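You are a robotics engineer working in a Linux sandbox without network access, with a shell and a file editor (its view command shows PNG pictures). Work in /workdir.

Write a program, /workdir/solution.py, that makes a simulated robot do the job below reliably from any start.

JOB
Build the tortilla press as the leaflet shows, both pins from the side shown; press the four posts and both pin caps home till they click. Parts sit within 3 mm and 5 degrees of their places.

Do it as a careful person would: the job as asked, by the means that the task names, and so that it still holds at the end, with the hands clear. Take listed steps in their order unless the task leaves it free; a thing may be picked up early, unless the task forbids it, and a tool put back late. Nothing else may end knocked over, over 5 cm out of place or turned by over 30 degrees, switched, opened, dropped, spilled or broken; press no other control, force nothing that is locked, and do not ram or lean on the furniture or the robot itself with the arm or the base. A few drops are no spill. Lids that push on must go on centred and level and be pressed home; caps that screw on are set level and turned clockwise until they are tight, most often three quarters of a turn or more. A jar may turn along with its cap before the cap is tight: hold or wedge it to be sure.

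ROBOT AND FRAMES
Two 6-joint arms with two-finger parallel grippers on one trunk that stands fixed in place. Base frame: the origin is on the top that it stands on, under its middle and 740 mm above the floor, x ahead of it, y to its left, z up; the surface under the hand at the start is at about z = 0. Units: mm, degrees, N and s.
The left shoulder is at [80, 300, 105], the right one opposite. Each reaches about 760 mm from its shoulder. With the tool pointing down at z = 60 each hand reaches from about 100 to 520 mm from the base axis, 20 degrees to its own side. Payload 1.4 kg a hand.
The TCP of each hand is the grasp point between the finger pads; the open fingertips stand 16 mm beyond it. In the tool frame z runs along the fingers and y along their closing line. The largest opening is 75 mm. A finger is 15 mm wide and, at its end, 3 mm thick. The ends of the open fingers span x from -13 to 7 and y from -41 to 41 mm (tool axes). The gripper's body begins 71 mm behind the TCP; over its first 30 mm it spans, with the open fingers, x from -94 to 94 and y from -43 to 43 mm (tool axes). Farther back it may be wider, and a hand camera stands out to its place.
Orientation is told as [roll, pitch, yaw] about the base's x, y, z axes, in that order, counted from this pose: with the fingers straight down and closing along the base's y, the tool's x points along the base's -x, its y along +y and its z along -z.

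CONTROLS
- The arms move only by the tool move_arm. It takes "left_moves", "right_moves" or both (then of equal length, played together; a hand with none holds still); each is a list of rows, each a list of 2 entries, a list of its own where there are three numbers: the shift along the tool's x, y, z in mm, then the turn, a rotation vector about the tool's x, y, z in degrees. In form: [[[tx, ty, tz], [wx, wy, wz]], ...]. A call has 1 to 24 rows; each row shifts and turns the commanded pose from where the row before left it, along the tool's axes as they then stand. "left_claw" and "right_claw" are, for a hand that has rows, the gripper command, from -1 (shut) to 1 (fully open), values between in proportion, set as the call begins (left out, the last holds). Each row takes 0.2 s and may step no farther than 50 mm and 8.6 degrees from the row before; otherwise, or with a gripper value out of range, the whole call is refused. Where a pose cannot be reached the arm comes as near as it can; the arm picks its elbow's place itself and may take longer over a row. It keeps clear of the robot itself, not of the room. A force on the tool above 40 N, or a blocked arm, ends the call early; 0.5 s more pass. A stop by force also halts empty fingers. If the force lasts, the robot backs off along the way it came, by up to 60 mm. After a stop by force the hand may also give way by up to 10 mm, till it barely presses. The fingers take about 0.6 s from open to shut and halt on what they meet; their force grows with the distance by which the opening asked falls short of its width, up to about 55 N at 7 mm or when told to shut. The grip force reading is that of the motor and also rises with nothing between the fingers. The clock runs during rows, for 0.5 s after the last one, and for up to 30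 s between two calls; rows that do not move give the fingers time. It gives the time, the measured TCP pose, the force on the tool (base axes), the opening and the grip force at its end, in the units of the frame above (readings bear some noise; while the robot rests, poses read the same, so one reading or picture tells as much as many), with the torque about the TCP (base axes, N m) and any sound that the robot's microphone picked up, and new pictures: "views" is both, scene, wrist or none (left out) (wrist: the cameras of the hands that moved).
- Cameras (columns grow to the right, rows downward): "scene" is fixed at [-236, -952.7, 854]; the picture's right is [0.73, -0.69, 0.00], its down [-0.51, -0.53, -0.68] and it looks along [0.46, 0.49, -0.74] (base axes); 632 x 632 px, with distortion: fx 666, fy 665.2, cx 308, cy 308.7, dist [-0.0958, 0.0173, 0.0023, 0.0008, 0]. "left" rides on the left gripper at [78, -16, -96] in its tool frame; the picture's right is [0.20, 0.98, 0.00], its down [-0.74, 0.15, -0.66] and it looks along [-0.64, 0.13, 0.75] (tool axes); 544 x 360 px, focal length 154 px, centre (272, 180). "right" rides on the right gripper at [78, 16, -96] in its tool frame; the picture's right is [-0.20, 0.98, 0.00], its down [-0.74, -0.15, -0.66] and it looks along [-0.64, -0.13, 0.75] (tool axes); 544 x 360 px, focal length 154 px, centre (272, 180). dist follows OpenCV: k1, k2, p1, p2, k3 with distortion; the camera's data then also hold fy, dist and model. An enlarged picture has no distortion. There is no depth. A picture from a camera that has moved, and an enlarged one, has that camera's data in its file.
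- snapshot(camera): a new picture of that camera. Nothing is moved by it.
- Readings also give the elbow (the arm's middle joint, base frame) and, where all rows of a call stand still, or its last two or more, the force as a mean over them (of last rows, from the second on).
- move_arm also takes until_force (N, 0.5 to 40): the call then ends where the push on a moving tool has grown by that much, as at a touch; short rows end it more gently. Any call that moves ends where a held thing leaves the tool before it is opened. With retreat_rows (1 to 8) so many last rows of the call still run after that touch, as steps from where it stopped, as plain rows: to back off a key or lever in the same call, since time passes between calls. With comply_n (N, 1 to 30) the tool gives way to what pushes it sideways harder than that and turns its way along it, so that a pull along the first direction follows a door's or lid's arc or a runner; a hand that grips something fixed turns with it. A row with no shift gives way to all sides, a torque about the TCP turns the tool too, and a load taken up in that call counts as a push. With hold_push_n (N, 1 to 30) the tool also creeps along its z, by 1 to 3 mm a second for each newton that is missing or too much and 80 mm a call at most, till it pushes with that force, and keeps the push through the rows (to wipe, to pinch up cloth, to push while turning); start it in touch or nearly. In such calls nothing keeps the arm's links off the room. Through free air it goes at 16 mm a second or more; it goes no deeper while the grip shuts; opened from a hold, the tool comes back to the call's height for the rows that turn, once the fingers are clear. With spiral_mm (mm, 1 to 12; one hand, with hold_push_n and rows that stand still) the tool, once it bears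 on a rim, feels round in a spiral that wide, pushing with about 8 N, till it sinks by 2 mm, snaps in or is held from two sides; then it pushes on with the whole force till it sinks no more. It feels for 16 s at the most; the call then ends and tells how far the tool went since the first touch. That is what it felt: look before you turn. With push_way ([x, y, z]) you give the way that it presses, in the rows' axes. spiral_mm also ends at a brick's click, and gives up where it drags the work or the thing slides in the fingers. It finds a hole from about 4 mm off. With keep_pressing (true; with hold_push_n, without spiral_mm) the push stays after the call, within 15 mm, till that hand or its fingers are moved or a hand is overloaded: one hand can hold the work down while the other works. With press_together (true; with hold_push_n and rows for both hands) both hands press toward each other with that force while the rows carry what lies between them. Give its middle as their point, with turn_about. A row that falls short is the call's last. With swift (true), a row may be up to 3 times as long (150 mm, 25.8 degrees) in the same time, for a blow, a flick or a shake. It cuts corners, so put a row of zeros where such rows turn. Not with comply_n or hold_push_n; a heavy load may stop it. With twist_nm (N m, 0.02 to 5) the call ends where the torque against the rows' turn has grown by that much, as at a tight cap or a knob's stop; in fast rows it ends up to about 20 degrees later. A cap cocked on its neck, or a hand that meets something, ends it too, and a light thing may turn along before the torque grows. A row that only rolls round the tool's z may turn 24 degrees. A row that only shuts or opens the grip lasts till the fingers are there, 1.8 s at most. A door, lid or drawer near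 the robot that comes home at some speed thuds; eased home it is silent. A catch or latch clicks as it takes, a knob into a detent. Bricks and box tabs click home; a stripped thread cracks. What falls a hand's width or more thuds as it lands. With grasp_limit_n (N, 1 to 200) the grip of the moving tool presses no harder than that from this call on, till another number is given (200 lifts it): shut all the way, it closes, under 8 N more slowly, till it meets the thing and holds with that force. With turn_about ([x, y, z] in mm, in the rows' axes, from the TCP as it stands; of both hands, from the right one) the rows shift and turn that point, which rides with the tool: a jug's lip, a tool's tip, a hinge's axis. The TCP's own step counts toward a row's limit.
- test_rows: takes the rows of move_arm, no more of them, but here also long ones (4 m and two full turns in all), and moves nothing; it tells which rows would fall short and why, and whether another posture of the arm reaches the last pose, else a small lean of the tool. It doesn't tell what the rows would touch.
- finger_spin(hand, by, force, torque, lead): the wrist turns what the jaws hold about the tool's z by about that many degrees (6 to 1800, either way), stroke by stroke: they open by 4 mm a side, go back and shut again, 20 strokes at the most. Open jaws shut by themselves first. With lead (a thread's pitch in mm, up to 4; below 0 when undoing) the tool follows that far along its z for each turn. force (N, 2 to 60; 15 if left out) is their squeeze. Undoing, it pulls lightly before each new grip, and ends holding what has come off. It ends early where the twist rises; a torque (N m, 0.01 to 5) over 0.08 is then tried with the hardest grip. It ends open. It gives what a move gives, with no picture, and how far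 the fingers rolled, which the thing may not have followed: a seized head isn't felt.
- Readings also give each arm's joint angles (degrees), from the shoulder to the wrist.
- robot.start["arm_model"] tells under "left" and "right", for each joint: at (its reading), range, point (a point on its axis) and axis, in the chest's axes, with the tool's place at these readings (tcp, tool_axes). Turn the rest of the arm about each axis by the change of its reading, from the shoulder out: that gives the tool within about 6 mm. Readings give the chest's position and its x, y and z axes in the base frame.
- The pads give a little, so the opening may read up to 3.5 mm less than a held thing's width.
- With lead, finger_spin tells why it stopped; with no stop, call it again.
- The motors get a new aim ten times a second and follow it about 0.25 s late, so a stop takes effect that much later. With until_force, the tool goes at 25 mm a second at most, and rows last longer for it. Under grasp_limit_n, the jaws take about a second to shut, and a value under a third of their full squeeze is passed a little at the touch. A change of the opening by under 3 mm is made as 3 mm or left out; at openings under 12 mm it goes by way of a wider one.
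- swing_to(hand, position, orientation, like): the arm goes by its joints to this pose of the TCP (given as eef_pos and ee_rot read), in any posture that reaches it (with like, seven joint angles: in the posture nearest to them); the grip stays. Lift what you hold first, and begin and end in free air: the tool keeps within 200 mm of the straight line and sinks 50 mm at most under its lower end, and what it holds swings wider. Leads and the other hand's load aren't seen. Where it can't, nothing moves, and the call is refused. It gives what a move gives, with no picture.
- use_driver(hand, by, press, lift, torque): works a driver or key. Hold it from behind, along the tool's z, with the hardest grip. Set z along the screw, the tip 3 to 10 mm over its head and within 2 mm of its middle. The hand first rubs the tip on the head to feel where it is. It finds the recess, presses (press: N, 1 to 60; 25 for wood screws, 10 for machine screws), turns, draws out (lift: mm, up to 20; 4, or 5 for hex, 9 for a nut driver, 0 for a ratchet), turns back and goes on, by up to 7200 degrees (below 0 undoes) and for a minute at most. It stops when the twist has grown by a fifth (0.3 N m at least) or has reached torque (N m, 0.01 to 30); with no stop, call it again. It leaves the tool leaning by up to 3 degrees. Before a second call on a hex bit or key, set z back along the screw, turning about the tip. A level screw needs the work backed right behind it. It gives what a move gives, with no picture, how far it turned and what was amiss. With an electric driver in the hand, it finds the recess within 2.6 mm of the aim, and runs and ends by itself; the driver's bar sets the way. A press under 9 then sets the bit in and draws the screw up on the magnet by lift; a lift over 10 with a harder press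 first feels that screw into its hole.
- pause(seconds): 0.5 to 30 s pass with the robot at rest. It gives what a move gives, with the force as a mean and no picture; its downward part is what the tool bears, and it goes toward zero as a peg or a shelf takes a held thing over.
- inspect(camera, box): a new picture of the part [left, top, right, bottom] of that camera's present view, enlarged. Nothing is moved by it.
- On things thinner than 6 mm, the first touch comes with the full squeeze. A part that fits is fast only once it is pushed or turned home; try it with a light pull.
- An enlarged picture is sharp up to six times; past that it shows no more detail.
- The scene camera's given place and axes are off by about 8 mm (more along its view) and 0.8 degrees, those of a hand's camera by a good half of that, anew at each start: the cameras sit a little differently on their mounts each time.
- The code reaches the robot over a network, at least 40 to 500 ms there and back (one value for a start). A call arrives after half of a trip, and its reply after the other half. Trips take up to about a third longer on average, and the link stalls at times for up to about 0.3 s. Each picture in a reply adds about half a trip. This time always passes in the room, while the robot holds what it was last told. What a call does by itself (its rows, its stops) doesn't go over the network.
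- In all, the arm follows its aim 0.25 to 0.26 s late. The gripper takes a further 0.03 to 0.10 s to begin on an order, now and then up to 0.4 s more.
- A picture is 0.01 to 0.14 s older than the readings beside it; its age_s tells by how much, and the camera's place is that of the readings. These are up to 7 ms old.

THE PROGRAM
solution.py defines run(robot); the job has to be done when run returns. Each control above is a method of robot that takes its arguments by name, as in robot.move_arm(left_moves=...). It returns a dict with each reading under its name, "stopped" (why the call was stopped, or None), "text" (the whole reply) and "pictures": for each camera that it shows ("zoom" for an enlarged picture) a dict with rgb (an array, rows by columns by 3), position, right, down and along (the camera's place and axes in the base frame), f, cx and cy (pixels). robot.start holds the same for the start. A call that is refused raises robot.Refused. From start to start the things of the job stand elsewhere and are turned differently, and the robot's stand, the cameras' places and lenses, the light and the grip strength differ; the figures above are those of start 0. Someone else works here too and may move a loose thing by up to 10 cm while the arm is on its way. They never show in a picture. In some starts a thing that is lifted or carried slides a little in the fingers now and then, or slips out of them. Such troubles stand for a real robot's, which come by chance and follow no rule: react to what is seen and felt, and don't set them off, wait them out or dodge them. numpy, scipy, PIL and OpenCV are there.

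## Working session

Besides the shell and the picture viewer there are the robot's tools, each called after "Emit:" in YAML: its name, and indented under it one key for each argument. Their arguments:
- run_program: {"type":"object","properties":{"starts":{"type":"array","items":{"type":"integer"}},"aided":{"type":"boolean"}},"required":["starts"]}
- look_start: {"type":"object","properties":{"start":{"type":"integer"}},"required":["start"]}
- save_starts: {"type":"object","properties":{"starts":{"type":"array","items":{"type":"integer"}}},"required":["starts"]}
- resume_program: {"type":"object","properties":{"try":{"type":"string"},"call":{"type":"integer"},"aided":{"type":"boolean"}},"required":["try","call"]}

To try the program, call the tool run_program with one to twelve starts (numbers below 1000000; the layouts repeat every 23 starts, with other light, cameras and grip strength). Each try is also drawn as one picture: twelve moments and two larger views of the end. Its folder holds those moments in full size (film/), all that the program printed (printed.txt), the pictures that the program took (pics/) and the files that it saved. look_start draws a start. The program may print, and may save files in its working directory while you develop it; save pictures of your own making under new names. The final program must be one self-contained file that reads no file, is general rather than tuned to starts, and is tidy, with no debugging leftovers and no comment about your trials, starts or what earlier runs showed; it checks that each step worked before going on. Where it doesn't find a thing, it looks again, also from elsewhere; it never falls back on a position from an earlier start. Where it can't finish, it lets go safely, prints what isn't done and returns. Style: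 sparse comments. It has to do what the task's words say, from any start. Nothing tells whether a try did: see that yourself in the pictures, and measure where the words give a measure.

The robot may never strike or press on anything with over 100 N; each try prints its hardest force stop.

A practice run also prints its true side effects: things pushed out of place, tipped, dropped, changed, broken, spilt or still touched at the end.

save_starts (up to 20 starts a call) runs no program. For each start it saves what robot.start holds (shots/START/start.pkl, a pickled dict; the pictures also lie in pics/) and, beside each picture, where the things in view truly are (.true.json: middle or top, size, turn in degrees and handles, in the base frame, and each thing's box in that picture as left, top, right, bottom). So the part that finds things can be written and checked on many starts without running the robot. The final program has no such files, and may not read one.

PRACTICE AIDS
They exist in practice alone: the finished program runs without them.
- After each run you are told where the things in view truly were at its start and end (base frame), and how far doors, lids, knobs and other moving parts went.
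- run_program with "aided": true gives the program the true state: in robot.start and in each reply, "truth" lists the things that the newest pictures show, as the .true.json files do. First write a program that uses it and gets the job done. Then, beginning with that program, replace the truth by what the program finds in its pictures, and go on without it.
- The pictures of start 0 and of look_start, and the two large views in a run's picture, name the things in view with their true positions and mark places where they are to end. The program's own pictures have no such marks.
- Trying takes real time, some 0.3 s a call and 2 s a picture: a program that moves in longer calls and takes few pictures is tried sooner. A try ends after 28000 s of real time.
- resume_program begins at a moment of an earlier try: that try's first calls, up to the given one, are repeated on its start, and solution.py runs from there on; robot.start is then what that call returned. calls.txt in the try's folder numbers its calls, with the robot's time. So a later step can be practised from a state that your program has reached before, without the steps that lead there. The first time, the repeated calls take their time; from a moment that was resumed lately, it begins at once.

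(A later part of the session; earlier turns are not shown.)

```bash
cd /workdir; ls dev; cat dev/b.sh dev/lg.sh dev/full.py dev/hooks.py 2>/dev/null; cat dev/ov.py dev/rp.py dev/off.py; pgrep -af "free -m"
```

```text
all0.jpg
all1.jpg
b.sh
c.py
cal1.py
cal2.py
cal3.py
cal_-10.pkl
cal_70.pkl
col.py
data.py
dims.py
f1.py
f2.py
f3.py
f4.py
f4.sh
f5.py
f6.py
f7.py
fake.py
fk.sh
full.py
hooks.py
lay2.py
leaf.jpg
lg.sh
m1.py
m2.py
m3.py
m4.py
m5.py
o.jpg
off.py
ov.py
p1.py
p2.py
p3.py
p4.py
p5.py
p6.py
pk.py
pl.py
probe_base.py
ps.py
q1.py
q2.py
q3.py
q4.py
rp.py
sub.py
t1.pkl
t1.py
t2.py
t3.py
t4.py
t5.pkl
t5.py
t6.py
t7.py
tm.py
z11.jpg
z20.jpg
#!/bin/sh
cd /workdir; cat src/*.py dev/hooks.py dev/$1.py > solution.py; python3 -m py_compile solution.py; rm -rf __pycache__
#!/bin/sh
# lg.sh RUN [from] [to]: the log without plain moves
awk -v a=${2:-0} -v b=${3:-99999} '{n=substr($1,2)+0} n>=a&&n<=b' $(ls -d /workdir/runs/$1* | tail -1)/log.txt | grep -v -E "^\[[0-9]+\]    mv .*gap [0-9.]+ +(\{'(left|right)_claw': [-0-9.]+\})? *$" | sed 's/array//g; s/  */ /g' | cut -c1-${4:-190}
_run = run
def run(robot):
    _wrap(); _points('fit_post', 'lay', 'review', 'fit_pin', 'fit_cap')
    try: _run(Spy(robot))
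    except Exception: traceback.print_exc(file=sys.stdout); traceback.print_exc(file=LOG)
    log('END', f"{time.time() - STATE['t0']:.0f}s", f'cpu {time.process_time():.0f}s', 'MB', __import__('resource').getrusage(0).ru_maxrss // 1024)


import pickle, time, os, traceback, sys
np.set_printoptions(precision=2, suppress=True, linewidth=200)
LOG = open('log.txt', 'w')
STATE = dict(calls=0, obs=0, t0=time.time(), pics=[])
DUMP = True
cv2.setNumThreads(1)


def log(*a):
    print(f"[{STATE['calls']}]", *a, file=LOG, flush=True)


def _draw(view, things):
    im = np.ascontiguousarray(view.rgb).copy()
    for t in things:
        s = view.samples(t, 5)
        if len(s[0]) < 1: continue
        tr = edge_rows(view, t, s, 0.8)[2]
        for u, w in zip(view.project(apply(t.T, s[0])), tr):
            cv2.circle(im, tuple(int(v) for v in u * 16), 14, (0, 255, 0) if w > .5 else (255, 0, 255), -1, cv2.LINE_AA, 4)
    return im


class Spy:
    def __init__(s, robot):
        s._r = robot; s.start = robot.start; s.Refused = robot.Refused

    def __getattr__(s, n):
        if n.startswith('_'): raise AttributeError(n)
        f = getattr(s._r, n)

        def g(**k):
            STATE['calls'] += 1
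            r = f(**k)
            if n == 'move_arm':
                extra = [l for l in r['text'].split('\n') if not l.startswith(('left_', 'right_', 'chest', 't:', 'left joints', 'right joints'))]
                for h in ('left', 'right'):
                    if h + '_moves' in k:
                        log('   mv', h[0], len(k[h + '_moves']), 't', r['t'], r[h + '_eef_pos'], 'F', r[h + '_force'], 'gap', r[h + '_finger_gap'],
                            {a: np.round(b, 2).tolist() for a, b in k.items() if 'moves' not in a} or '', r['stopped'] or '', extra or '')
            if n == 'inspect': STATE['pics'] = STATE['pics'][-3:] + [{a: b for a, b in r['pictures']['zoom'].items() if a != 'rgb'}]
            if r.get('truth'): STATE['truth'] = r['truth']
            return r
        return g

    def __getstate__(s): return {}


def _wrap():
    observe, match, zoom, solve, fingers = Cell.observe, Cell.match, Cell.zoom, Planner.solve, Cell.find_fingers
    os.makedirs('obs', exist_ok=True)
    seen = []

    def zoom2(self, *a, **k):
        v = zoom(self, *a, **k); seen.append(v); return v

    def match2(self, *a, **k):
        r = match(self, *a, **k); STATE['m'].append(f'{r[0]:.2f} {r[1].name}'); return r

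    def observe2(self, arm, resting, focus, margin=10, witness=None):
        seen.clear(); STATE['m'] = []; STATE['obs'] += 1
        things = resting + [arm.held] * bool(arm.held)
        was = [inv(arm.hand.T) @ t.T for t in things]
        if DUMP:
            with open(f"obs/{STATE['calls'] + 1:04d}.pkl", 'wb') as f: _P(f).dump((self, arm, resting, focus, margin, witness and witness.carrier))
        try:
            return observe(self, arm, resting, focus, margin, witness)
        finally:
            log('obs', arm.side[0] + 'w' * bool(witness), STATE['m'], *[f"{t.name}: {twist(inv(w) @ inv(arm.hand.T) @ t.T).round(1)}" for t, w in zip(things, was)])
            for i, v in enumerate(seen + [witness] * bool(witness)):
                cv2.imwrite(f"obs/o{STATE['calls']:04d}_{i}.jpg", _draw(v, things)[:, :, ::-1], [1, 88])
            if DUMP:
                with open(f"obs/{STATE['calls']:04d}.pics", 'wb') as f: pickle.dump(STATE['pics'][-2:], f)

    def solve2(self):
        t = time.time(); steps = solve(self)
        log('plan', self.part.name, f'{self.total:.1f} {time.time() - t:.1f}s', *[describe(s) for s in steps])
        return steps

    def fingers2(self, arm):
        m = arm.mount; r = fingers(self, arm); log('fingers', arm.side, r, twist(inv(m) @ arm.mount)); return r

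    examine, recover = Survey.examine, Builder.recover

    def examine2(self, view, *a, **k):
        t = time.time(); before = list(self.cell.things)
        with open(f"obs/v{STATE['calls']:04d}.pkl", 'wb') as f: _P(f).dump((self, view.carrier, view.mount, dict(f=view.f, cx=view.centre[0] + .5, cy=view.centre[1] + .5)))
        cv2.imwrite(f"obs/v{STATE['calls']:04d}.png", view.rgb[:, :, ::-1])
        examine(self, view, *a, **k)
        log('examined', view.rgb.shape[:2], f'{time.time() - t:.0f}s', [(t.name, *t.middle().round()[:2].astype(int).tolist()) for t in self.cell.things if t not in before])
        cv2.imwrite(f"obs/o{STATE['calls']:04d}_s.jpg", _draw(view, self.cell.things)[:, :, ::-1], [1, 88])

    def recover2(self, trouble):
        log('TROUBLE', trouble, [f'{fr.name}:{fr.lineno}' for fr in traceback.extract_tb(trouble.__traceback__)])
        recover(self, trouble)

    Survey.examine, Builder.recover = examine2, recover2
    Cell.observe, Cell.match, Cell.zoom, Planner.solve, Cell.find_fingers = observe2, match2, zoom2, solve2, fingers2


def describe(s):
    a, b = s.source[1] @ s.grasp.T, s.target[1] @ s.grasp.T
    return f"| {s.arm.side[0]} w{s.grasp.width}/{s.grasp.opening} tilt {tilt_of(a) * np.sign(a[2, 0] + 1e-6):.0f}>{tilt_of(b) * np.sign(b[2, 0] + 1e-6):.0f} to {b[:3, 3].round()}"


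NAMES = {'press base': 'base', 'press lid': 'lid', 'press lever': 'lever', 'hinge pin': 'pin', 'pin cap': 'cap', 'pin board': 'board', 'post rack': 'rack', 'gift crate': 'crate', 'cactus jelly jar': 'jar', 'tortilla press leaflet': 'leaflet'}


def true_parts(truth):
    out = []
    for t in truth:
        n, (x, y, z), yaw = NAMES.get(t['name'], t['name']), t['centre'], t['yaw']
        if n not in KINDS: continue
        if n in POSTS:
            w, h, _ = POSTS[n]
            T = flat(x, y, yaw + 270, 8) @ pose(rot(X * 90)) @ shift(0, 0, -h / 2) if t['tilt'] > 45 else flat(x, y, yaw + 90, z - h / 2)
        else:
            T = {'pin': flat(x, y, yaw, z) @ shift(0, -38), 'cap': flat(x, y, yaw + 180, z)}.get(n, flat(x, y, yaw + 90) @ shift({'lid': -13, 'lever': -10.5}.get(n, 0)))
        out.append(Part(n, KINDS[n].shape, T))
        if n not in ROUND: out[-1].floor = 0
    return out


def from_truth(cell, truth):
    cell.things += true_parts(truth)
    if not cell.named('board'):
        p = cell.named('cap')[0]
        cell.things.append(Part('board', KINDS['board'].shape, p.T @ shift(*-np.array(CAP_PLACES[0])))); cell.things[-1].floor = 0
    for p in cell.named('pin') + cell.named('cap'): p.parent = cell.named('board')[0]




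class _P(pickle.Pickler):
    def persistent_id(s, o):
        if isinstance(o, type) and globals().get(o.__name__) is o and o.__module__ == __name__: return o.__name__
        if isinstance(o, Shape) and hasattr(o, 'key'): return o.key
        if isinstance(o, Shape) and any(o is k.shape for k in KINDS.values()): return ('_kind', ([n for n, k in KINDS.items() if k.shape is o][0],))
        if isinstance(o, np.ndarray) and o.ndim == 3 and o.dtype == np.uint8: return ('_blank', o.shape)
        if isinstance(o, Spy) or isinstance(o, View) or callable(o) and getattr(o, '__name__', '') in ('<lambda>', 'price'): return 'None'


class _U(pickle.Unpickler):
    def persistent_load(s, n): return globals().get(n) if isinstance(n, str) else globals()[n[0]](*n[1])


def _kind(n): return KINDS[n].shape


def _blank(*shape): return np.zeros(shape, np.uint8)


def _keyed(n, f):
    def g(*a):
        s = f(*a); s.key = (n, a); return s
    return g


for _n in [n for n in list(globals()) if n.endswith('_shape') and n != 'finger_shape']: globals()[_n] = _keyed(_n, globals()[_n])


def checkpoint(name, obj):
    log('checkpoint', name)
    with open(f'cp_{STATE["calls"]:04d}_{name}.pkl', 'wb') as f: _P(f).dump(obj)


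def restore(robot, path):
    import glob
    path = sorted(glob.glob('/workdir/runs/' + path))[-1]
    obj = _U(open(path, 'rb')).load()
    STATE['calls'] = int(os.path.basename(path)[3:7])
    obj[0].cell.robot = Spy(robot)
    for t in obj[0].cell.things: t.name = NAMES.get(t.name, t.name)
    return obj


def _points(*names):
    def wrapped(n, f):
        def g(self, *a):
            checkpoint(n, (self, *a))
            return f(self, *a)
        return g
    for n in names: setattr(Builder, n, wrapped(n, getattr(Builder, n)))


def dev_scene(cell, base):
    v = cell.zoom(None, base.corners(), 40)
    T = search(v, base, [(shift(*base.middle()), [15, 15, 8, .6, .6, 1.])], 3000)
    cell.scene.T = base.T @ inv(T) @ cell.scene.T
    log('scene', fit([(v, base)], [cell.scene], [Tie(None, cell.scene, shift(*base.middle()), [10, 10, 10, .8, .8, .8])]))
import sys,glob,cv2,numpy as np
d=sorted(glob.glob('/workdir/runs/'+sys.argv[1]+'*'))[-1]
lo,hi=(int(sys.argv[2]),int(sys.argv[3])) if len(sys.argv)>3 else (0,9999)
cols=int(sys.argv[4]) if len(sys.argv)>4 else 3
F=[f for f in sorted(glob.glob(d+'/obs/o[0-9]*.jpg')) if lo<=int(f[-10:-6])<=hi]
W=min(544,1632//cols); H=W*360//544
o=np.zeros((H*-(-len(F)//cols),W*min(cols,len(F)),3),np.uint8)
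for k,f in enumerate(F):
    im=cv2.imread(f); s=min(W/im.shape[1],H/im.shape[0]); im=cv2.resize(im,None,fx=s,fy=s,interpolation=cv2.INTER_AREA)[:H,:W]
    cv2.putText(im,f[-10:-4],(3,14),0,.5,(0,255,255),1)
    o[k//cols*H:k//cols*H+im.shape[0],k%cols*W:k%cols*W+im.shape[1]]=im
cv2.imwrite('/workdir/dev/o.jpg',o,[1,90]); print(d,len(F))
exec(open('/workdir/dev/off.py').read())
def replay(run,call):
    """state just before an observe, and the last two zoom pictures"""
    d=sorted(glob.glob('/workdir/runs/'+run+'*'))[-1]
    state=_U(open(f'{d}/obs/{call:04d}.pkl','rb')).load(); metas=pickle.load(open(f'{d}/obs/{call:04d}.pics','rb'))
    J=[(f,json.load(open(f))) for f in glob.glob(d+'/pics/*_zoom.json')]; out=[]
    for m in metas:
        c=[f for f,j in J if np.allclose([j['f'],j['cx'],j['cy'],*j['position'],j['age_s']],[m['f'],m['cx'],m['cy'],*m['position'],m['age_s']],atol=1e-3)]
        out.append(dict(m,rgb=cv2.imread(c[0][:-4]+'png')[:,:,::-1].copy()))
    return state,out
def sheet(ims,cols=3,W=544):
    H=max(int(i.shape[0]*W/i.shape[1]) for i in ims); o=np.zeros((H*-(-len(ims)//cols),W*min(cols,len(ims)),3),np.uint8)
    for k,im in enumerate(ims):
        im=cv2.resize(im,(W,int(im.shape[0]*W/im.shape[1])),interpolation=cv2.INTER_AREA); o[k//cols*H:k//cols*H+im.shape[0],k%cols*W:k%cols*W+W]=im
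    cv2.imwrite('/workdir/dev/o.jpg',o[:,:,::-1],[1,90])
import sys,glob,json,os
os.makedirs('/tmp/off',exist_ok=True); os.chdir('/tmp/off')
exec(compile(''.join(open(f).read() for f in sorted(glob.glob('/workdir/src/*.py')))+open('/workdir/dev/hooks.py').read(),'all','exec'))
class R: start={}; Refused=Exception
5231 sh -c while true; do free -m | grep Mem >> /tmp/mem2.txt; sleep 20; done
```

```bash
cd /workdir; for s in 44 45; do echo == $s; ls runs/026_start$s | head -30; cat runs/026_start$s/printed.txt | head -40; done
```

```text
== 44
calls.txt
cp_0039_fit_post.pkl
cp_0080_fit_post.pkl
cp_0130_fit_post.pkl
cp_0149_fit_post.pkl
cp_0205_fit_post.pkl
cp_0220_fit_post.pkl
cp_0273_lay.pkl
cp_0300_lay.pkl
cp_0327_lay.pkl
cp_0354_lay.pkl
cp_0382_lay.pkl
cp_0409_lay.pkl
cp_0436_lay.pkl
cp_0463_lay.pkl
cp_0490_lay.pkl
cp_0517_lay.pkl
cp_0544_lay.pkl
cp_0572_lay.pkl
film
film.png
log.txt
obs
pics
printed.txt
solution.py
Trouble: the right hand does not get to its aim.
Trouble: the tall post has moved.
Trouble: the jar is not seen where it was expected.
Trouble: the jar is not seen where it was expected.
Trouble: the jar is not seen where it was expected.
Trouble: the jar is not seen where it was expected.
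Trouble: the jar is not seen where it was expected.
Trouble: the jar is not seen where it was expected.
Trouble: the jar is not seen where it was expected.
Trouble: the jar is not seen where it was expected.
Trouble: the jar is not seen where it was expected.
Trouble: the jar is not seen where it was expected.
Trouble: the jar is not seen where it was expected.
Trouble: the jar is not seen where it was expected.
Not done: the lid, the lid's pin, the lid's cap, the check of the lid, the lever, the lever's pin, the lever's cap, the check of the lever.
== 45
calls.txt
cp_0047_fit_post.pkl
cp_0095_fit_post.pkl
cp_0150_fit_post.pkl
cp_0184_fit_post.pkl
cp_0195_fit_post.pkl
cp_0204_fit_post.pkl
cp_0213_fit_post.pkl
cp_0222_fit_post.pkl
cp_0231_fit_post.pkl
cp_0240_fit_post.pkl
cp_0249_fit_post.pkl
cp_0258_fit_post.pkl
cp_0267_fit_post.pkl
cp_0276_fit_post.pkl
cp_0285_fit_post.pkl
film
film.png
log.txt
obs
pics
printed.txt
solution.py
Trouble: no hand can bring the tall post to its place.
Trouble: no hand can bring the tall post to its place.
Trouble: no hand can bring the tall post to its place.
Trouble: no hand can bring the tall post to its place.
Trouble: no hand can bring the tall post to its place.
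Trouble: no hand can bring the tall post to its place.
Trouble: no hand can bring the tall post to its place.
Trouble: no hand can bring the tall post to its place.
Trouble: no hand can bring the tall post to its place.
Trouble: no hand can bring the tall post to its place.
Trouble: no hand can bring the tall post to its place.
Trouble: no hand can bring the tall post to its place.
Not done: the right tall post, the lid, the lid's pin, the lid's cap, the check of the lid, the lever, the lever's pin, the lever's cap, the check of the lever.
```

```bash
cd /workdir; kill 5231; sh dev/lg.sh 026_start44 0 305 200
```

```text
[3] fingers left True [ 2.77 -2.15 -3.73 -0.2 -0.03 0.22]
[7] fingers right True [-4.67 1.28 1.08 -0.38 0.22 -0.4 ]
[17] sight base 0.96 0.58 1 [313. 89. 8.]
[17] sight lid 0.91 0.86 1 [263. 309. 16.]
[17] sight board 0.94 1.00 1 [ 302. -263. 9.]
[17] sight rack 0.96 0.79 1 [ 268. -100. 10.]
[17] sight crate 0.96 0.67 1 [355. 662. 20.]
[17] sight leaflet 0.96 1.00 1 [603. -94. 128.]
[17] sight lever 1.02 1.00 1 [570. 272. 25.]
[17] sight tall post 1.02 1.00 1 [ 455. -291. 8.]
[17] sight jar 0.87 1.00 1 [328. 490. 42.]
[17] sight jar 0.82 1.00 1 [221. 490. 39.]
[17] sight short post 1.04 1.00 1 [141. -81. 8.]
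[17] sight short post 0.85 1.00 1 [430. -77. 8.]
[17] sight pin 1.08 0.93 1 [ 249. -267. 22.]
[17] sight pin 1.07 0.95 1 [ 304. -269. 22.]
[17] sight cap 1.03 0.87 1 [ 356. -292. 17.]
[17] sight cap 0.99 0.90 1 [ 358. -231. 18.]
[17] examined (1743, 1811) 57s [('base', 314, 88), ('lid', 261, 307), ('board', 303, -264), ('rack', 270, -101), ('crate', 356, 663), ('leaflet', 603, -94), ('lever', 570, 272), ('tall post', 455, -29
[18] survey ['tall post'] [314. 88. 13.] left
[19] obs l ['0.98 base'] base: [ 5.4 -0.2 6.1 1.2 1.1 2.8]
[21] examined (467, 544) 1s []
[23] survey ['tall post'] [312. 89. 13.] right
[24] obs r ['0.96 base'] base: [ 8.5 -1.1 -2.7 0.9 0.5 -0.9]
[26] examined (538, 544) 0s []
[28] survey ['tall post'] [ 560. -240. 0.] right
[29] obs r ['0.97 board'] board: [-1.7 -8.8 2.5 -1.2 1.6 1.8]
[31] examined (537, 545) 0s []
[34] survey ['tall post'] [ 60. -100. 0.] left
[35] obs l ['0.96 rack'] rack: [-9.8 -3.2 4.3 -1.3 1. 1.9]
[37] sight tall post 1.04 1.00 1 [ 45. -153. 10.]
[37] examined (538, 544) 1s [('tall post', 45, -153)]
[39] checkpoint fit_post
[39] plan short post 18.6 0.6s | r w24/37 tilt -38>52 to [344. 26. 63.] | l w16/29 tilt 0>-0 to [211. 64. 70.]
[42] obs r ['0.92 short post'] short post: [-1.4 -1.5 -8.9 0.5 2.1 0. ]
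[44] obs r ['0.94 short post'] short post: [-0. 0.2 -1.2 0.1 0.2 -0. ]
[51] obs r ['0.84 short post'] base: [ 1.6 -0.6 1.1 -0.3 0.5 -0.7] short post: [ 0. 0.8 0.8 -0.2 0.1 0.1]
[53] obs r ['0.80 short post'] base: [-0. -0.2 0.6 0. 0.1 0. ] short post: [-0. 0.2 0.1 0.1 0. 0. ]
[56] plan short post 7.6 0.0s | l w16/29 tilt 0>-0 to [211. 64. 70.]
[60] obs l ['0.95 short post'] base: [ 3.3 3.3 -1.8 0.6 -0.2 0.1] short post: [ 4.8 1. -1.3 0.4 -0.6 0.2]
[62] obs l ['0.88 short post'] base: [ 0.4 1.1 0.4 0.2 0.1 -0. ] short post: [ 1. 0.4 0.6 0.2 -0. -0.1]
[68] obs l ['0.87 short post'] base: [-1.5 0.2 1. 0.1 0.2 0.1] short post: [ 0.2 -0.5 -0.2 -0.5 -0.1 0.2]
[71] obs l ['0.88 short post'] base: [ 0.8 0.5 -0.1 -0.1 0.1 -0.2] short post: [ 0.2 0.1 -0.2 0.1 0. -0.2]
[73] press 2 (([-0.3, 0.8, 0.1, 0.1, -0.1, -0.2]), ([0.3, 1. , 6.3]))
[74] press 6 (([-0.5, 1.2, 0.6, -0. , -0.2, -0.2]), ([0.2, 0.7, 9.8]))
[75] press 10 (([-0.7, 1.5, 0.6, -0. , -0.2, -0.2]), ([ 1.5, -1.6, 12.1]))
[76] press 14 (([-1. , 1.6, 0.9, -0.3, -0. , -0.2]), ([-0.6, 0.6, 13.5]))
[77] mv l 2 t 159.3 [196.0, 62.2, 71.3] F [-1.7, 3.1, 13.1] gap 15.4 ['heard: snap']
[77] press 18 (([-0.7, 0.8, 2.3, -0.5, -0.1, -0.1]), ([-1.7, 3.1, 13.1]))
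[80] checkpoint fit_post
[80] plan short post 18.1 0.3s | r w24/37 tilt -30>60 to [341. 24. 81.] | l w16/29 tilt 0>-0 to [210. 112. 70.]
[84] obs r ['0.91 short post'] short post: [ 1.2 0.8 -3.7 0.8 1.4 0.1]
[86] obs r ['0.94 short post'] short post: [ 0.7 0.5 -0.9 0.1 0. 0. ]
[93] obs r ['0.91 short post'] base: [-2.4 1.1 -0.5 0.2 0.2 0. ] short post: [ 0.6 0.8 1. 0. -0.5 -0. ]
[97] obs r ['0.90 short post'] base: [-0.3 -0.4 -0.5 0. 0.1 -0.1] short post: [-0. 0.2 -0. 0.2 0. -0. ]
[100] plan short post 7.5 0.0s | l w16/29 tilt 0>-0 to [210. 112. 70.]
[104] obs l ['0.93 short post'] base: [ 0.5 0.6 -0.7 0.2 -0.2 0. ] short post: [ 0.7 1.7 -0.6 0.1 -0.4 0.1]
[110] obs l ['0.77 short post'] base: [-2.4 -1.5 0.9 0.1 0.3 0.2] short post: [-0.9 0.5 1. 0.9 1.4 0.8]
[112] obs l ['0.84 short post'] base: [ 1. 1. -0.1 0. 0. -0.2] short post: [ 2.5 0.4 -0.9 0.2 -1.6 -0.5]
[114] obs l ['0.87 short post'] base: [ 0.3 0.1 -0. 0. -0.1 0. ] short post: [ 0.1 -0.1 0. -0.1 -0.1 -0. ]
[116] obs l ['0.85 short post'] base: [-0. 0.1 0.1 -0. 0. -0. ] short post: [-3. -1.2 1. -1. 2.1 -0. ]
[119] obs l ['0.84 short post'] base: [-0.2 0.1 0.5 -0. 0.1 -0. ] short post: [ 3.1 1.1 -0.8 1. -2.2 -0. ]
[122] obs l ['0.84 short post'] base: [ 0.4 -0.1 -0.3 0. -0.1 0.1] short post: [ 0. -0.1 -0.1 -0.1 0.1 0. ]
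[124] press 2 (([ 0.3, -0.3, -0. , -0.1, -0.1, 0.1]), ([-2.3, 2.6, 5.3]))
[125] press 6 (([-0.2, 0.4, 0.2, -0.1, -0.2, -0.1]), ([ 2.9, -1.7, 10.1]))
[126] press 10 (([-0.1, 0.3, 0.5, -0.3, -0.1, -0. ]), ([-0.4, 0.4, 11.9]))
[127] mv l 2 t 250.9 [197.7, 111.6, 72.3] F [0.7, -1.6, 14.7] gap 15.4 ['heard: snap']
[127] press 14 (([-0.9, 1.1, 1.7, -0.5, -0.2, -0.1]), ([ 0.7, -1.6, 14.7]))
[130] checkpoint fit_post
[130] plan tall post 26.4 1.5s | r w32/45 tilt 15>15 to [311. 87. 47.] | l w32/45 tilt -30>60 to [339. 99. 105.] | l w16/29 tilt -7>-7 to [412. 64. 94.]
[133] mv r 10 t 271.4 [71.1, -134.5, 138.6] F [-0.3, 1.1, 2.3] gap 45.4 {'right_claw': 0.2} ["right hand out of reach, approached as far as the arm can: row 5 (row 5: the arm would meet the robot's bo
[134] obs r ['0.95 tall post'] tall post: [ 8.6 2.4 2.7 0.4 -0.2 1.9]
[135] mv r 8 t 272.7 [71.3, -134.6, 138.1] F [-0.9, 0.0, 1.4] gap 45.4 ["right hand out of reach, approached as far as the arm can: row 1 (row 1: the arm would meet the robot's body; short by 7.0 mm a
[136] mv r 8 t 273.6 [71.3, -134.6, 138.1] F [-0.7, -0.7, 0.5] gap 45.4 ["right hand out of reach, approached as far as the arm can: row 1 (row 1: the arm would meet the robot's body; short by 8.0 mm 
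[137] mv r 8 t 274.5 [71.3, -134.6, 138.1] F [-0.4, 0.6, 1.5] gap 45.4 ["right hand out of reach, approached as far as the arm can: row 1 (row 1: the arm would meet the robot's body; short by 8.0 mm a
[137] TROUBLE the right hand does not get to its aim ['attempt:2166', 'g:2364', 'fit_post:1882', 'fetch:1867', 'pick:1787', 'settle:766']
[138] mv r 5 t 276.2 [64.5, -114.8, 170.4] F [0.4, 1.4, -0.1] gap 45.4 ['right hand out of reach, approached as far as the arm can: row 5 (row 5: joint 4 at its end (1 is at the shoulder); short by 6.
[149] examined (1744, 1813) 1s []
[149] checkpoint fit_post
[149] plan tall post 26.2 5.4s | l w32/45 tilt -1>-0 to [310. 89. 47.] | l w32/45 tilt 30>-60 to [274. 142. 104.] | l w16/29 tilt -8>-7 to [412. 64. 94.]
[153] obs l ['0.98 tall post'] tall post: [-3.8 7. -6.6 0.3 -0.3 -1.8]
[155] obs l ['0.98 tall post'] tall post: [-0.7 0.9 -2.4 0.1 -0.2 -0.2]
[162] obs l ['0.92 tall post'] base: [-1.4 -2.7 -2.3 -0.6 -0.1 0.2] tall post: [-0.1 0.6 -1.6 0.3 -0. 0.2]
[165] obs l ['0.93 base'] base: [ 0.8 -0.5 0.1 -0.1 0. 0.2] tall post: [ 0. -0.2 -0. -0.1 -0. -0.1]
[168] plan tall post 18.5 0.2s | l w32/45 tilt 30>-60 to [275. 142. 104.] | l w16/29 tilt -7>-7 to [412. 64. 94.]
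[171] obs l ['0.94 tall post'] base: [ 1.4 -3. -3.7 -0.8 -0.5 -0.1] tall post: [ 1.2 -4. 3.1 -0.5 0.4 0.7]
[173] obs l ['0.95 base'] base: [ 0.6 -0.1 -0.1 -0.1 -0. -0. ] tall post: [ 0.5 -0.2 -0.2 -0.1 0. 0.1]
[179] obs l ['0.70 tall post', '0.72 tall post', '0.75 tall post'] base: [-5.1 -0.5 6.2 0.5 1.1 0.5] tall post: [ 0.6 -0.9 -0.4 -0.8 -0.4 0.1]
[181] obs l ['0.79 tall post'] base: [0.7 0.2 0.7 0. 0. 0.1] tall post: [-0.1 0.1 0.1 0.5 0. 0. ]
[184] plan tall post 9.3 0.0s | l w16/29 tilt -7>-7 to [412. 64. 94.]
[186] obs l ['0.92 tall post'] base: [-0.9 0.5 -1.1 0.1 -0.4 -0.1] tall post: [ 0.2 -0.7 -1. 0.4 -0. 0.6]
[192] obs l ['0.91 tall post'] base: [ 0.3 -1.2 -3.5 -0.4 -0.2 0.3] tall post: [-1.1 0.3 -3. 0.3 0.3 0.1]
[195] obs l ['0.92 tall post'] base: [ 0.5 1.6 -0.1 -0.1 0.1 -0.3] tall post: [ 0.1 0. 0.1 0. -0. 0.1]
[197] obs l ['0.92 tall post'] base: [ 0.2 0.2 0.1 -0.1 0. -0. ] tall post: [-0. -0.1 0. -0.1 0. -0. ]
[199] press 2 (([ 0.2, 0.3, -0.7, -0.2, -0.2, -0. ]), ([ 3.6, -3.1, 1.8]))
[200] press 6 (([ 0.6, 0.4, 0.3, -0.3, -0.3, -0. ]), ([-2.6, 1.8, -0.1]))
[201] press 10 (([ 0.6, 0.6, 0.6, -0.5, -0.1, -0. ]), ([ 3.7, -3. , 7.7]))
[202] mv l 2 t 385.7 [400.0, 60.1, 98.2] F [-0.8, 0.7, 7.3] gap 15.4 ['heard: snap']
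[202] press 14 (([ 0.6, 0.5, 2.3, -0.5, -0.1, -0.1]), ([-0.8, 0.7, 7.3]))
[205] checkpoint fit_post
[205] plan tall post 24.8 1.8s | r w32/45 tilt -8>-8 to [311. 37. 47.] | l w32/45 tilt -30>60 to [286. 154. 105.] | l w16/29 tilt -8>-8 to [413. 111. 94.]
[209] obs r ['0.22 tall post', '0.91 tall post'] tall post: [ 55.3 -1.8 -10.8 0.1 -4.6 -0.6]
[209] TROUBLE the tall post has moved ['attempt:2166', 'g:2364', 'fit_post:1882', 'fetch:1867', 'pick:1783']
[220] examined (1744, 1813) 1s []
[220] checkpoint fit_post
[220] plan tall post 24.9 1.7s | r w32/45 tilt -15>-15 to [309. 36. 47.] | l w32/45 tilt 30>-60 to [275. 142. 104.] | l w16/29 tilt -7>-8 to [413. 111. 94.]
[222] obs r ['0.93 tall post'] tall post: [ 2.2 0. 0.6 -0.2 0.1 0.4]
[228] obs r ['0.83 tall post'] base: [-5.9 -0.4 4.2 -0.5 0. -0.1] tall post: [ 0.1 -0.8 0.6 -0.2 -0.1 -0.4]
[230] obs r ['0.84 tall post'] base: [ 0.5 -0.4 0.2 -0.1 -0.2 0.1] tall post: [ 0. 0.1 -0.2 0. 0. 0.2]
[233] plan tall post 17.7 0.2s | l w32/45 tilt 30>-60 to [276. 141. 104.] | l w16/29 tilt -7>-8 to [413. 111. 94.]
[237] obs l ['0.92 base'] base: [ 3.6 0.5 -2.1 -0.4 -0.3 -0.3] tall post: [ 3.2 -2.4 -2. -0.1 -0.4 0.5]
[239] obs l ['0.92 base'] base: [ 0.6 -0. -0.1 0. -0. -0. ] tall post: [ 0.5 -0.2 -0.2 -0.1 0. 0. ]
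[245] obs l ['0.80 tall post'] base: [-2.2 -1.8 3. 0.4 0.5 0.3] tall post: [-0.9 -0.8 -1. -0.6 0.6 -0.1]
[247] obs l ['0.76 tall post', '0.74 tall post', '0.73 tall post'] base: [ 0.8 0.2 0.7 0. 0. -0. ] tall post: [-0.1 0.4 0.1 0.8 0. 0.1]
[250] plan tall post 8.4 0.0s | l w16/29 tilt -7>-8 to [413. 111. 94.]
[252] obs l ['0.94 tall post'] base: [-0.6 0.1 -1.2 0.2 -0.4 -0.1] tall post: [ 0.6 -0.9 -1.2 0.4 0. 0.3]
[258] obs l ['0.91 tall post'] base: [-0.3 -1.5 -2.9 -0.4 0. 0.3] tall post: [-1.1 0.6 -0.5 0.5 -0.3 0.2]
[262] obs l ['0.93 base'] base: [ 1. 1.7 0. 0.1 0.1 -0.3] tall post: [-0. -0. 0. 0. 0. 0.]
[264] obs l ['0.93 tall post'] base: [-0.1 -0.2 -0. -0.1 0.1 -0. ] tall post: [-0.1 -0. -0. -0. 0. -0. ]
[266] press 2 (([-0.2, -0. , 0.1, -0. , -0.2, -0.2]), ([ 4.6, -2.5, 4.8]))
[267] press 6 (([ 0.2, -0.1, 0.7, 0. , -0.2, -0.1]), ([-0.2, 0.3, 5.4]))
[268] press 10 (([ 0.1, 0.3, 1.4, -0.2, -0.1, -0.2]), ([ 1.7, -0.3, 7.7]))
[269] press 14 (([ 0.5, 0.4, 2. , -0.3, 0. , -0.1]), ([-2.9, 1.4, 10.5]))
[270] mv l 2 t 498.5 [403.1, 109.0, 93.7] F [2.4, -0.8, 16.4] gap 15.4 ['heard: snap']
[270] press 18 (([-0. , 1. , 3.1, -0.3, 0. , -0.2]), ([ 2.4, -0.8, 16.4]))
[273] checkpoint lay
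[273] lay lid [134.1 196.7 26.9] [-134.1 -245.6]
[273] plan lid 14.1 0.0s | l w30/46 tilt 0>0 to [255. 314. 41.] | l w30/46 tilt -5>-5 to [304. 89. 68.]
[275] obs l ['0.91 lid'] lid: [-9. -0.6 -1.6 0.4 0.3 0.9]
[277] obs l ['0.88 lid'] lid: [ 0.2 0.6 -0.2 0. 0. 0.1]
[283] obs l ['0.00 jar', '0.00 jar', '0.00 jar'] jar: [ 0. -0. 0. -0. -0. 0.] lid: [ 0. 0. 0. -0. 0. 0.]
[283] TROUBLE the jar is not seen where it was expected ['attempt:2166', 'g:2364', 'lay:2005', 'fetch:1871', 'put_down:1822', 'observe2:2250', 'observe:981']
[300] sight lid 0.91 0.85 1 [262. 305. 19.]
[300] sight jar 0.82 1.00 1 [221. 490. 39.]
[300] examined (1744, 1813) 3s [('lid', 262, 305), ('jar', 221, 490)]
[300] checkpoint lay
[300] lay lid [135.2 194.7 26.9] [-135.2 -243.8]
[300] plan lid 14.1 0.0s | l w30/46 tilt 0>0 to [253. 313. 41.] | l w30/46 tilt -5>-5 to [304. 89. 68.]
[302] obs l ['0.93 lid'] lid: [-9.4 0.3 -1.9 0.5 0.4 0.6]
[304] obs l ['0.90 lid'] lid: [-0.1 0. -0.2 0.1 0. 0.1]
```

View /workdir/runs/026_start44/film.png

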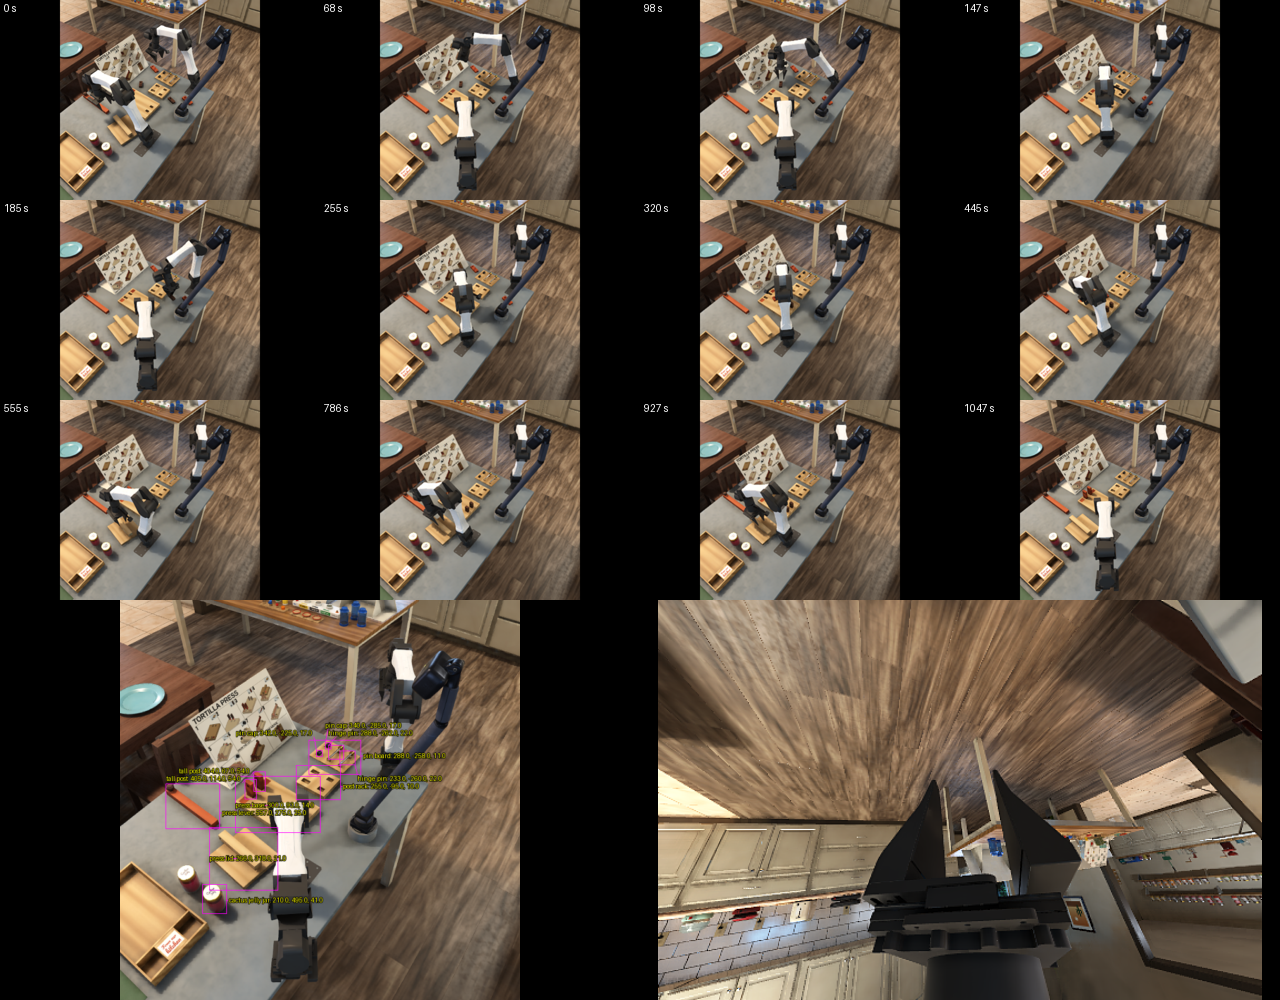

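```bash
cd /workdir; sh dev/lg.sh 026_start45 0 200 220 | grep -v press; python3 dev/ov.py 026_start45 17 46 3
```

```text
[3] fingers left True [ 4.71 0.35 -6.19 -0.53 -0.49 0.13]
[7] fingers right True [-3.01 -5.39 -2.98 -0.55 0.12 0.38]
[17] sight base 0.97 1.00 1 [330. 34. 16.]
[17] sight lid 0.86 1.00 1 [267. 237. 16.]
[17] sight board 1.02 1.00 1 [ 344. -301. 8.]
[17] sight rack 0.96 1.00 1 [ 251. -151. 10.]
[17] sight crate 0.90 0.85 1 [342. 610. 21.]
[17] sight leaflet 0.93 1.00 1 [581. 52. 129.]
[17] sight lever 1.03 1.00 1 [420. 295. 25.]
[17] sight tall post 0.94 1.00 1 [ 228. -354. 8.]
[17] sight jar 0.86 1.00 1 [205. 445. 39.]
[17] sight jar 0.86 1.00 1 [315. 446. 39.]
[17] sight short post 1.04 1.00 1 [ 388. -170. 8.]
[17] sight pin 1.08 1.00 1 [ 289. -304. 22.]
[17] sight pin 1.08 1.00 1 [ 344. -303. 22.]
[17] sight cap 1.26 0.98 1 [ 397. -264. 17.]
[17] sight cap 1.25 0.99 1 [ 397. -324. 17.]
[17] examined (1813, 1686) 61s [('base', 329, 27), ('lid', 267, 240), ('board', 343, -300), ('rack', 251, -150), ('crate', 343, 611), ('leaflet', 581, 52), ('lever', 420, 295), ('tall post', 228, -354), ('jar', 205, 445)
[18] survey ['tall post', 'short post'] [329. 27. 13.] left
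[19] obs l ['0.98 base'] base: [ 5.4 0.4 1.7 -0.7 -0.7 -1.4]
[21] sight tall post 0.88 0.65 0 [142. 9. 5.]
[21] sight tall post 0.85 0.55 0 [135. 22. 5.]
[21] examined (537, 544) 1s []
[23] survey ['tall post', 'short post'] [330. 28. 13.] right
[24] obs r ['0.98 base'] base: [ 9.3 -0.1 -2.5 -0.3 1.2 -2.3]
[26] sight tall post 0.74 0.66 0 [143. 11. 7.]
[26] examined (554, 544) 1s []
[28] survey ['tall post', 'short post'] [142. 9. 5.] left
[29] obs l ['0.97 base'] base: [-1.3 -2.9 1.1 -0.1 0.3 -0.2]
[31] sight tall post 1.06 1.00 1 [143. 10. 8.]
[31] examined (459, 544) 1s [('tall post', 143, 10)]
[33] survey ['short post'] [540. 240. 0.] left
[34] obs l ['0.96 base'] base: [-1.7 2.7 -3.9 0.5 -0.2 0.1]
[36] sight short post 0.88 0.34 0 [734. 251. 14.]
[36] sight short post 0.73 0.29 0 [710. 255. 30.]
[36] sight short post 0.70 0.38 0 [725. 269. 30.]
[36] sight short post 0.67 0.57 0 [744. 270. 8.]
[36] examined (563, 544) 1s []
[38] survey ['short post'] [734. 251. 14.] left
[39] obs l ['0.94 base'] base: [ 0.1 1. -0.1 -0.1 -0.3 -0.3]
[41] examined (360, 824) 1s []
[43] survey ['short post'] [ 80. -140. 0.] left
[44] obs l ['0.96 rack'] rack: [-1.2 1.9 1.5 -0.4 0.2 -0.7]
[46] sight short post 0.95 1.00 1 [ 112. -149. 7.]
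[46] examined (548, 544) 1s [('short post', 112, -149)]
[47] checkpoint fit_post
[47] plan short post 24.6 0.4s | r w24/37 tilt 22>-68 to [294. 82. 60.] | l w16/29 tilt -15>-15 to [427. 49. 70.]
[49] obs r ['0.95 short post'] short post: [-0.8 -1. -4.3 -0.1 -0.4 -0.3]
[51] obs r ['0.94 short post'] short post: [ 1. -0.3 -1.3 -0.1 0.1 -0.2]
[57] obs r ['0.91 short post'] base: [ 0.7 2.9 5.8 1.5 -0.3 -0.1] short post: [-0.4 -1.2 -2. 0.2 0.4 -0.4]
[59] obs r ['0.81 short post'] base: [ 0.1 0.6 0.6 0.2 0.1 -0.1] short post: [ 0.1 1.9 0.2 3. -0.2 -0.2]
[62] plan short post 10.5 0.0s | l w16/29 tilt -15>-15 to [427. 49. 70.]
[66] obs l ['0.91 short post'] base: [ 0. 0. 0.5 -0.3 0. 0. ] short post: [-0.8 -1.1 0.3 0. 0.4 1.1]
[74] obs l ['0.88 short post'] base: [ 2.1 1.8 0.6 0.1 -0.3 0.4] short post: [ 0. 0.3 -0.3 0.4 -0.6 0.7]
[78] obs l ['0.90 short post'] base: [-1. -1.6 0.1 -0. -0.1 -0.2] short post: [-0.5 -0.1 -0.2 -0.1 0.1 -0.4]
[82] obs l ['0.92 short post'] base: [ 0.2 0.3 0.4 -0. -0.1 -0. ] short post: [ 0.2 -0.1 0.1 -0.2 0.1 0.1]
[86] obs l ['0.89 short post'] base: [-0. -0.2 -0.1 -0.1 0. 0.1] short post: [ 0.1 0.3 -0. 0.4 -0. 0.2]
[92] mv l 2 t 168.1 [431.2, 51.4, 65.7] F [3.6, -1.1, 17.2] gap 15.2 ['heard: snap']
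[95] checkpoint fit_post
[95] plan short post 28.2 0.5s | r w24/37 tilt 7>8 to [327. -21. 47.] | r w24/37 tilt 37>-52 to [308. 19. 81.] | l w16/29 tilt -15>-15 to [426. 2. 70.]
[98] obs r ['0.95 short post'] short post: [ 0.2 -0.6 -0.7 -0.9 0.6 0.8]
[104] obs r ['0.92 short post'] base: [0.8 0.3 1.7 0.1 0. 0.1] short post: [ 0.3 2.4 -0.1 1.6 -0. -0. ]
[106] obs r ['0.93 short post'] base: [-1.4 1.7 0.4 0. -0.1 0.3] short post: [ 0.1 0.1 -0. 0.1 0. 0.3]
[109] plan short post 21.1 0.1s | r w24/37 tilt 37>-52 to [307. 20. 81.] | l w16/29 tilt -15>-15 to [426. 2. 70.]
[112] obs r ['0.88 short post'] base: [-1.2 -1. -1.4 -0.4 0.7 -0.1] short post: [-1.7 -1. 0.3 0.1 0.6 -0.8]
[119] obs r ['0.83 short post'] base: [-2.2 2.5 1. 0.4 0.4 0.4] short post: [ 0.3 0.9 -0.6 0.5 -0.4 -0.6]
[121] obs r ['0.86 short post'] base: [ 0.7 -0.6 -0.2 -0.1 0.1 0.1] short post: [-0.2 -3.2 0.5 -2.9 0.2 0.1]
[124] plan short post 12.0 0.0s | l w16/29 tilt -15>-15 to [426. 2. 70.]
[128] obs l ['0.97 short post'] base: [ 1.5 -0.7 1. 0.2 -0.3 -0.5] short post: [-1.9 1. 0.8 -0.1 0.2 0.2]
[136] obs l ['0.93 base'] base: [-0.1 -1. 0.5 -0.1 -0. -0.1] short post: [-1.6 -1. -0.2 -1. 0. 0.5]
[139] obs l ['0.90 base'] base: [-0.7 -1.7 0.5 -0.1 -0. -0.2] short post: [ 0. 0.1 -0. 0.1 -0. 0. ]
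[142] obs l ['0.90 base'] base: [-0.2 0.2 -0.2 0. 0. -0. ] short post: [0.1 0.1 0.1 0.1 0. 0. ]
[147] mv l 2 t 259.2 [429.6, 4.2, 69.6] F [0.7, -0.3, 11.7] gap 15.2 ['heard: snap']
[150] checkpoint fit_post
[150] plan tall post 17.3 0.1s | l w32/45 tilt -30>60 to [307. 94. 105.] | l w32/45 tilt -7>-7 to [227. 57. 94.]
[152] obs l ['0.95 tall post'] tall post: [ 0.8 0.4 -3.3 0.4 0.2 0. ]
[159] obs l ['0.94 base'] base: [-2.5 -0.9 -1.1 0. 0.3 -0.2] tall post: [-0.1 0.7 0.5 -0.2 0. 0.2]
[161] obs l ['0.95 base'] base: [-0.2 0.5 -0.3 0.1 0. 0.2] tall post: [-0. 0.2 0. 0.1 0. -0. ]
[164] plan tall post 8.0 0.0s | l w32/45 tilt -8>-7 to [227. 57. 94.]
[167] obs l ['0.95 base'] base: [ 0.7 -0.2 1.3 -0.4 0. -0.1] tall post: [ 1.2 -0.2 0.9 -0.3 0. -0.4]
[173] obs l ['0.97 tall post'] base: [-0.7 -1.2 0.6 -0.3 0.1 -0.1] tall post: [-0.7 1.2 0.6 0.1 0.5 0.1]
[175] obs l ['0.97 base'] base: [-0. -0.1 0. -0.1 0.1 0.1] tall post: [ 0.2 -1. -2.1 0.5 -0.1 0. ]
[181] mv l 2 t 311.9 [230.8, 56.0, 95.3] F [-2.3, 0.5, 10.5] gap 31.2 ['heard: snap']
[184] checkpoint fit_post
[184] TROUBLE no hand can bring the tall post to its place ['attempt:2166', 'g:2364', 'fit_post:1882', 'fetch:1866', 'solve2:2259', 'solve:1687']
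[195] examined (1815, 1679) 1s []
[195] checkpoint fit_post
[195] TROUBLE no hand can bring the tall post to its place ['attempt:2166', 'g:2364', 'fit_post:1882', 'fetch:1866', 'solve2:2259', 'solve:1687']
/workdir/runs/026_start45 13
```

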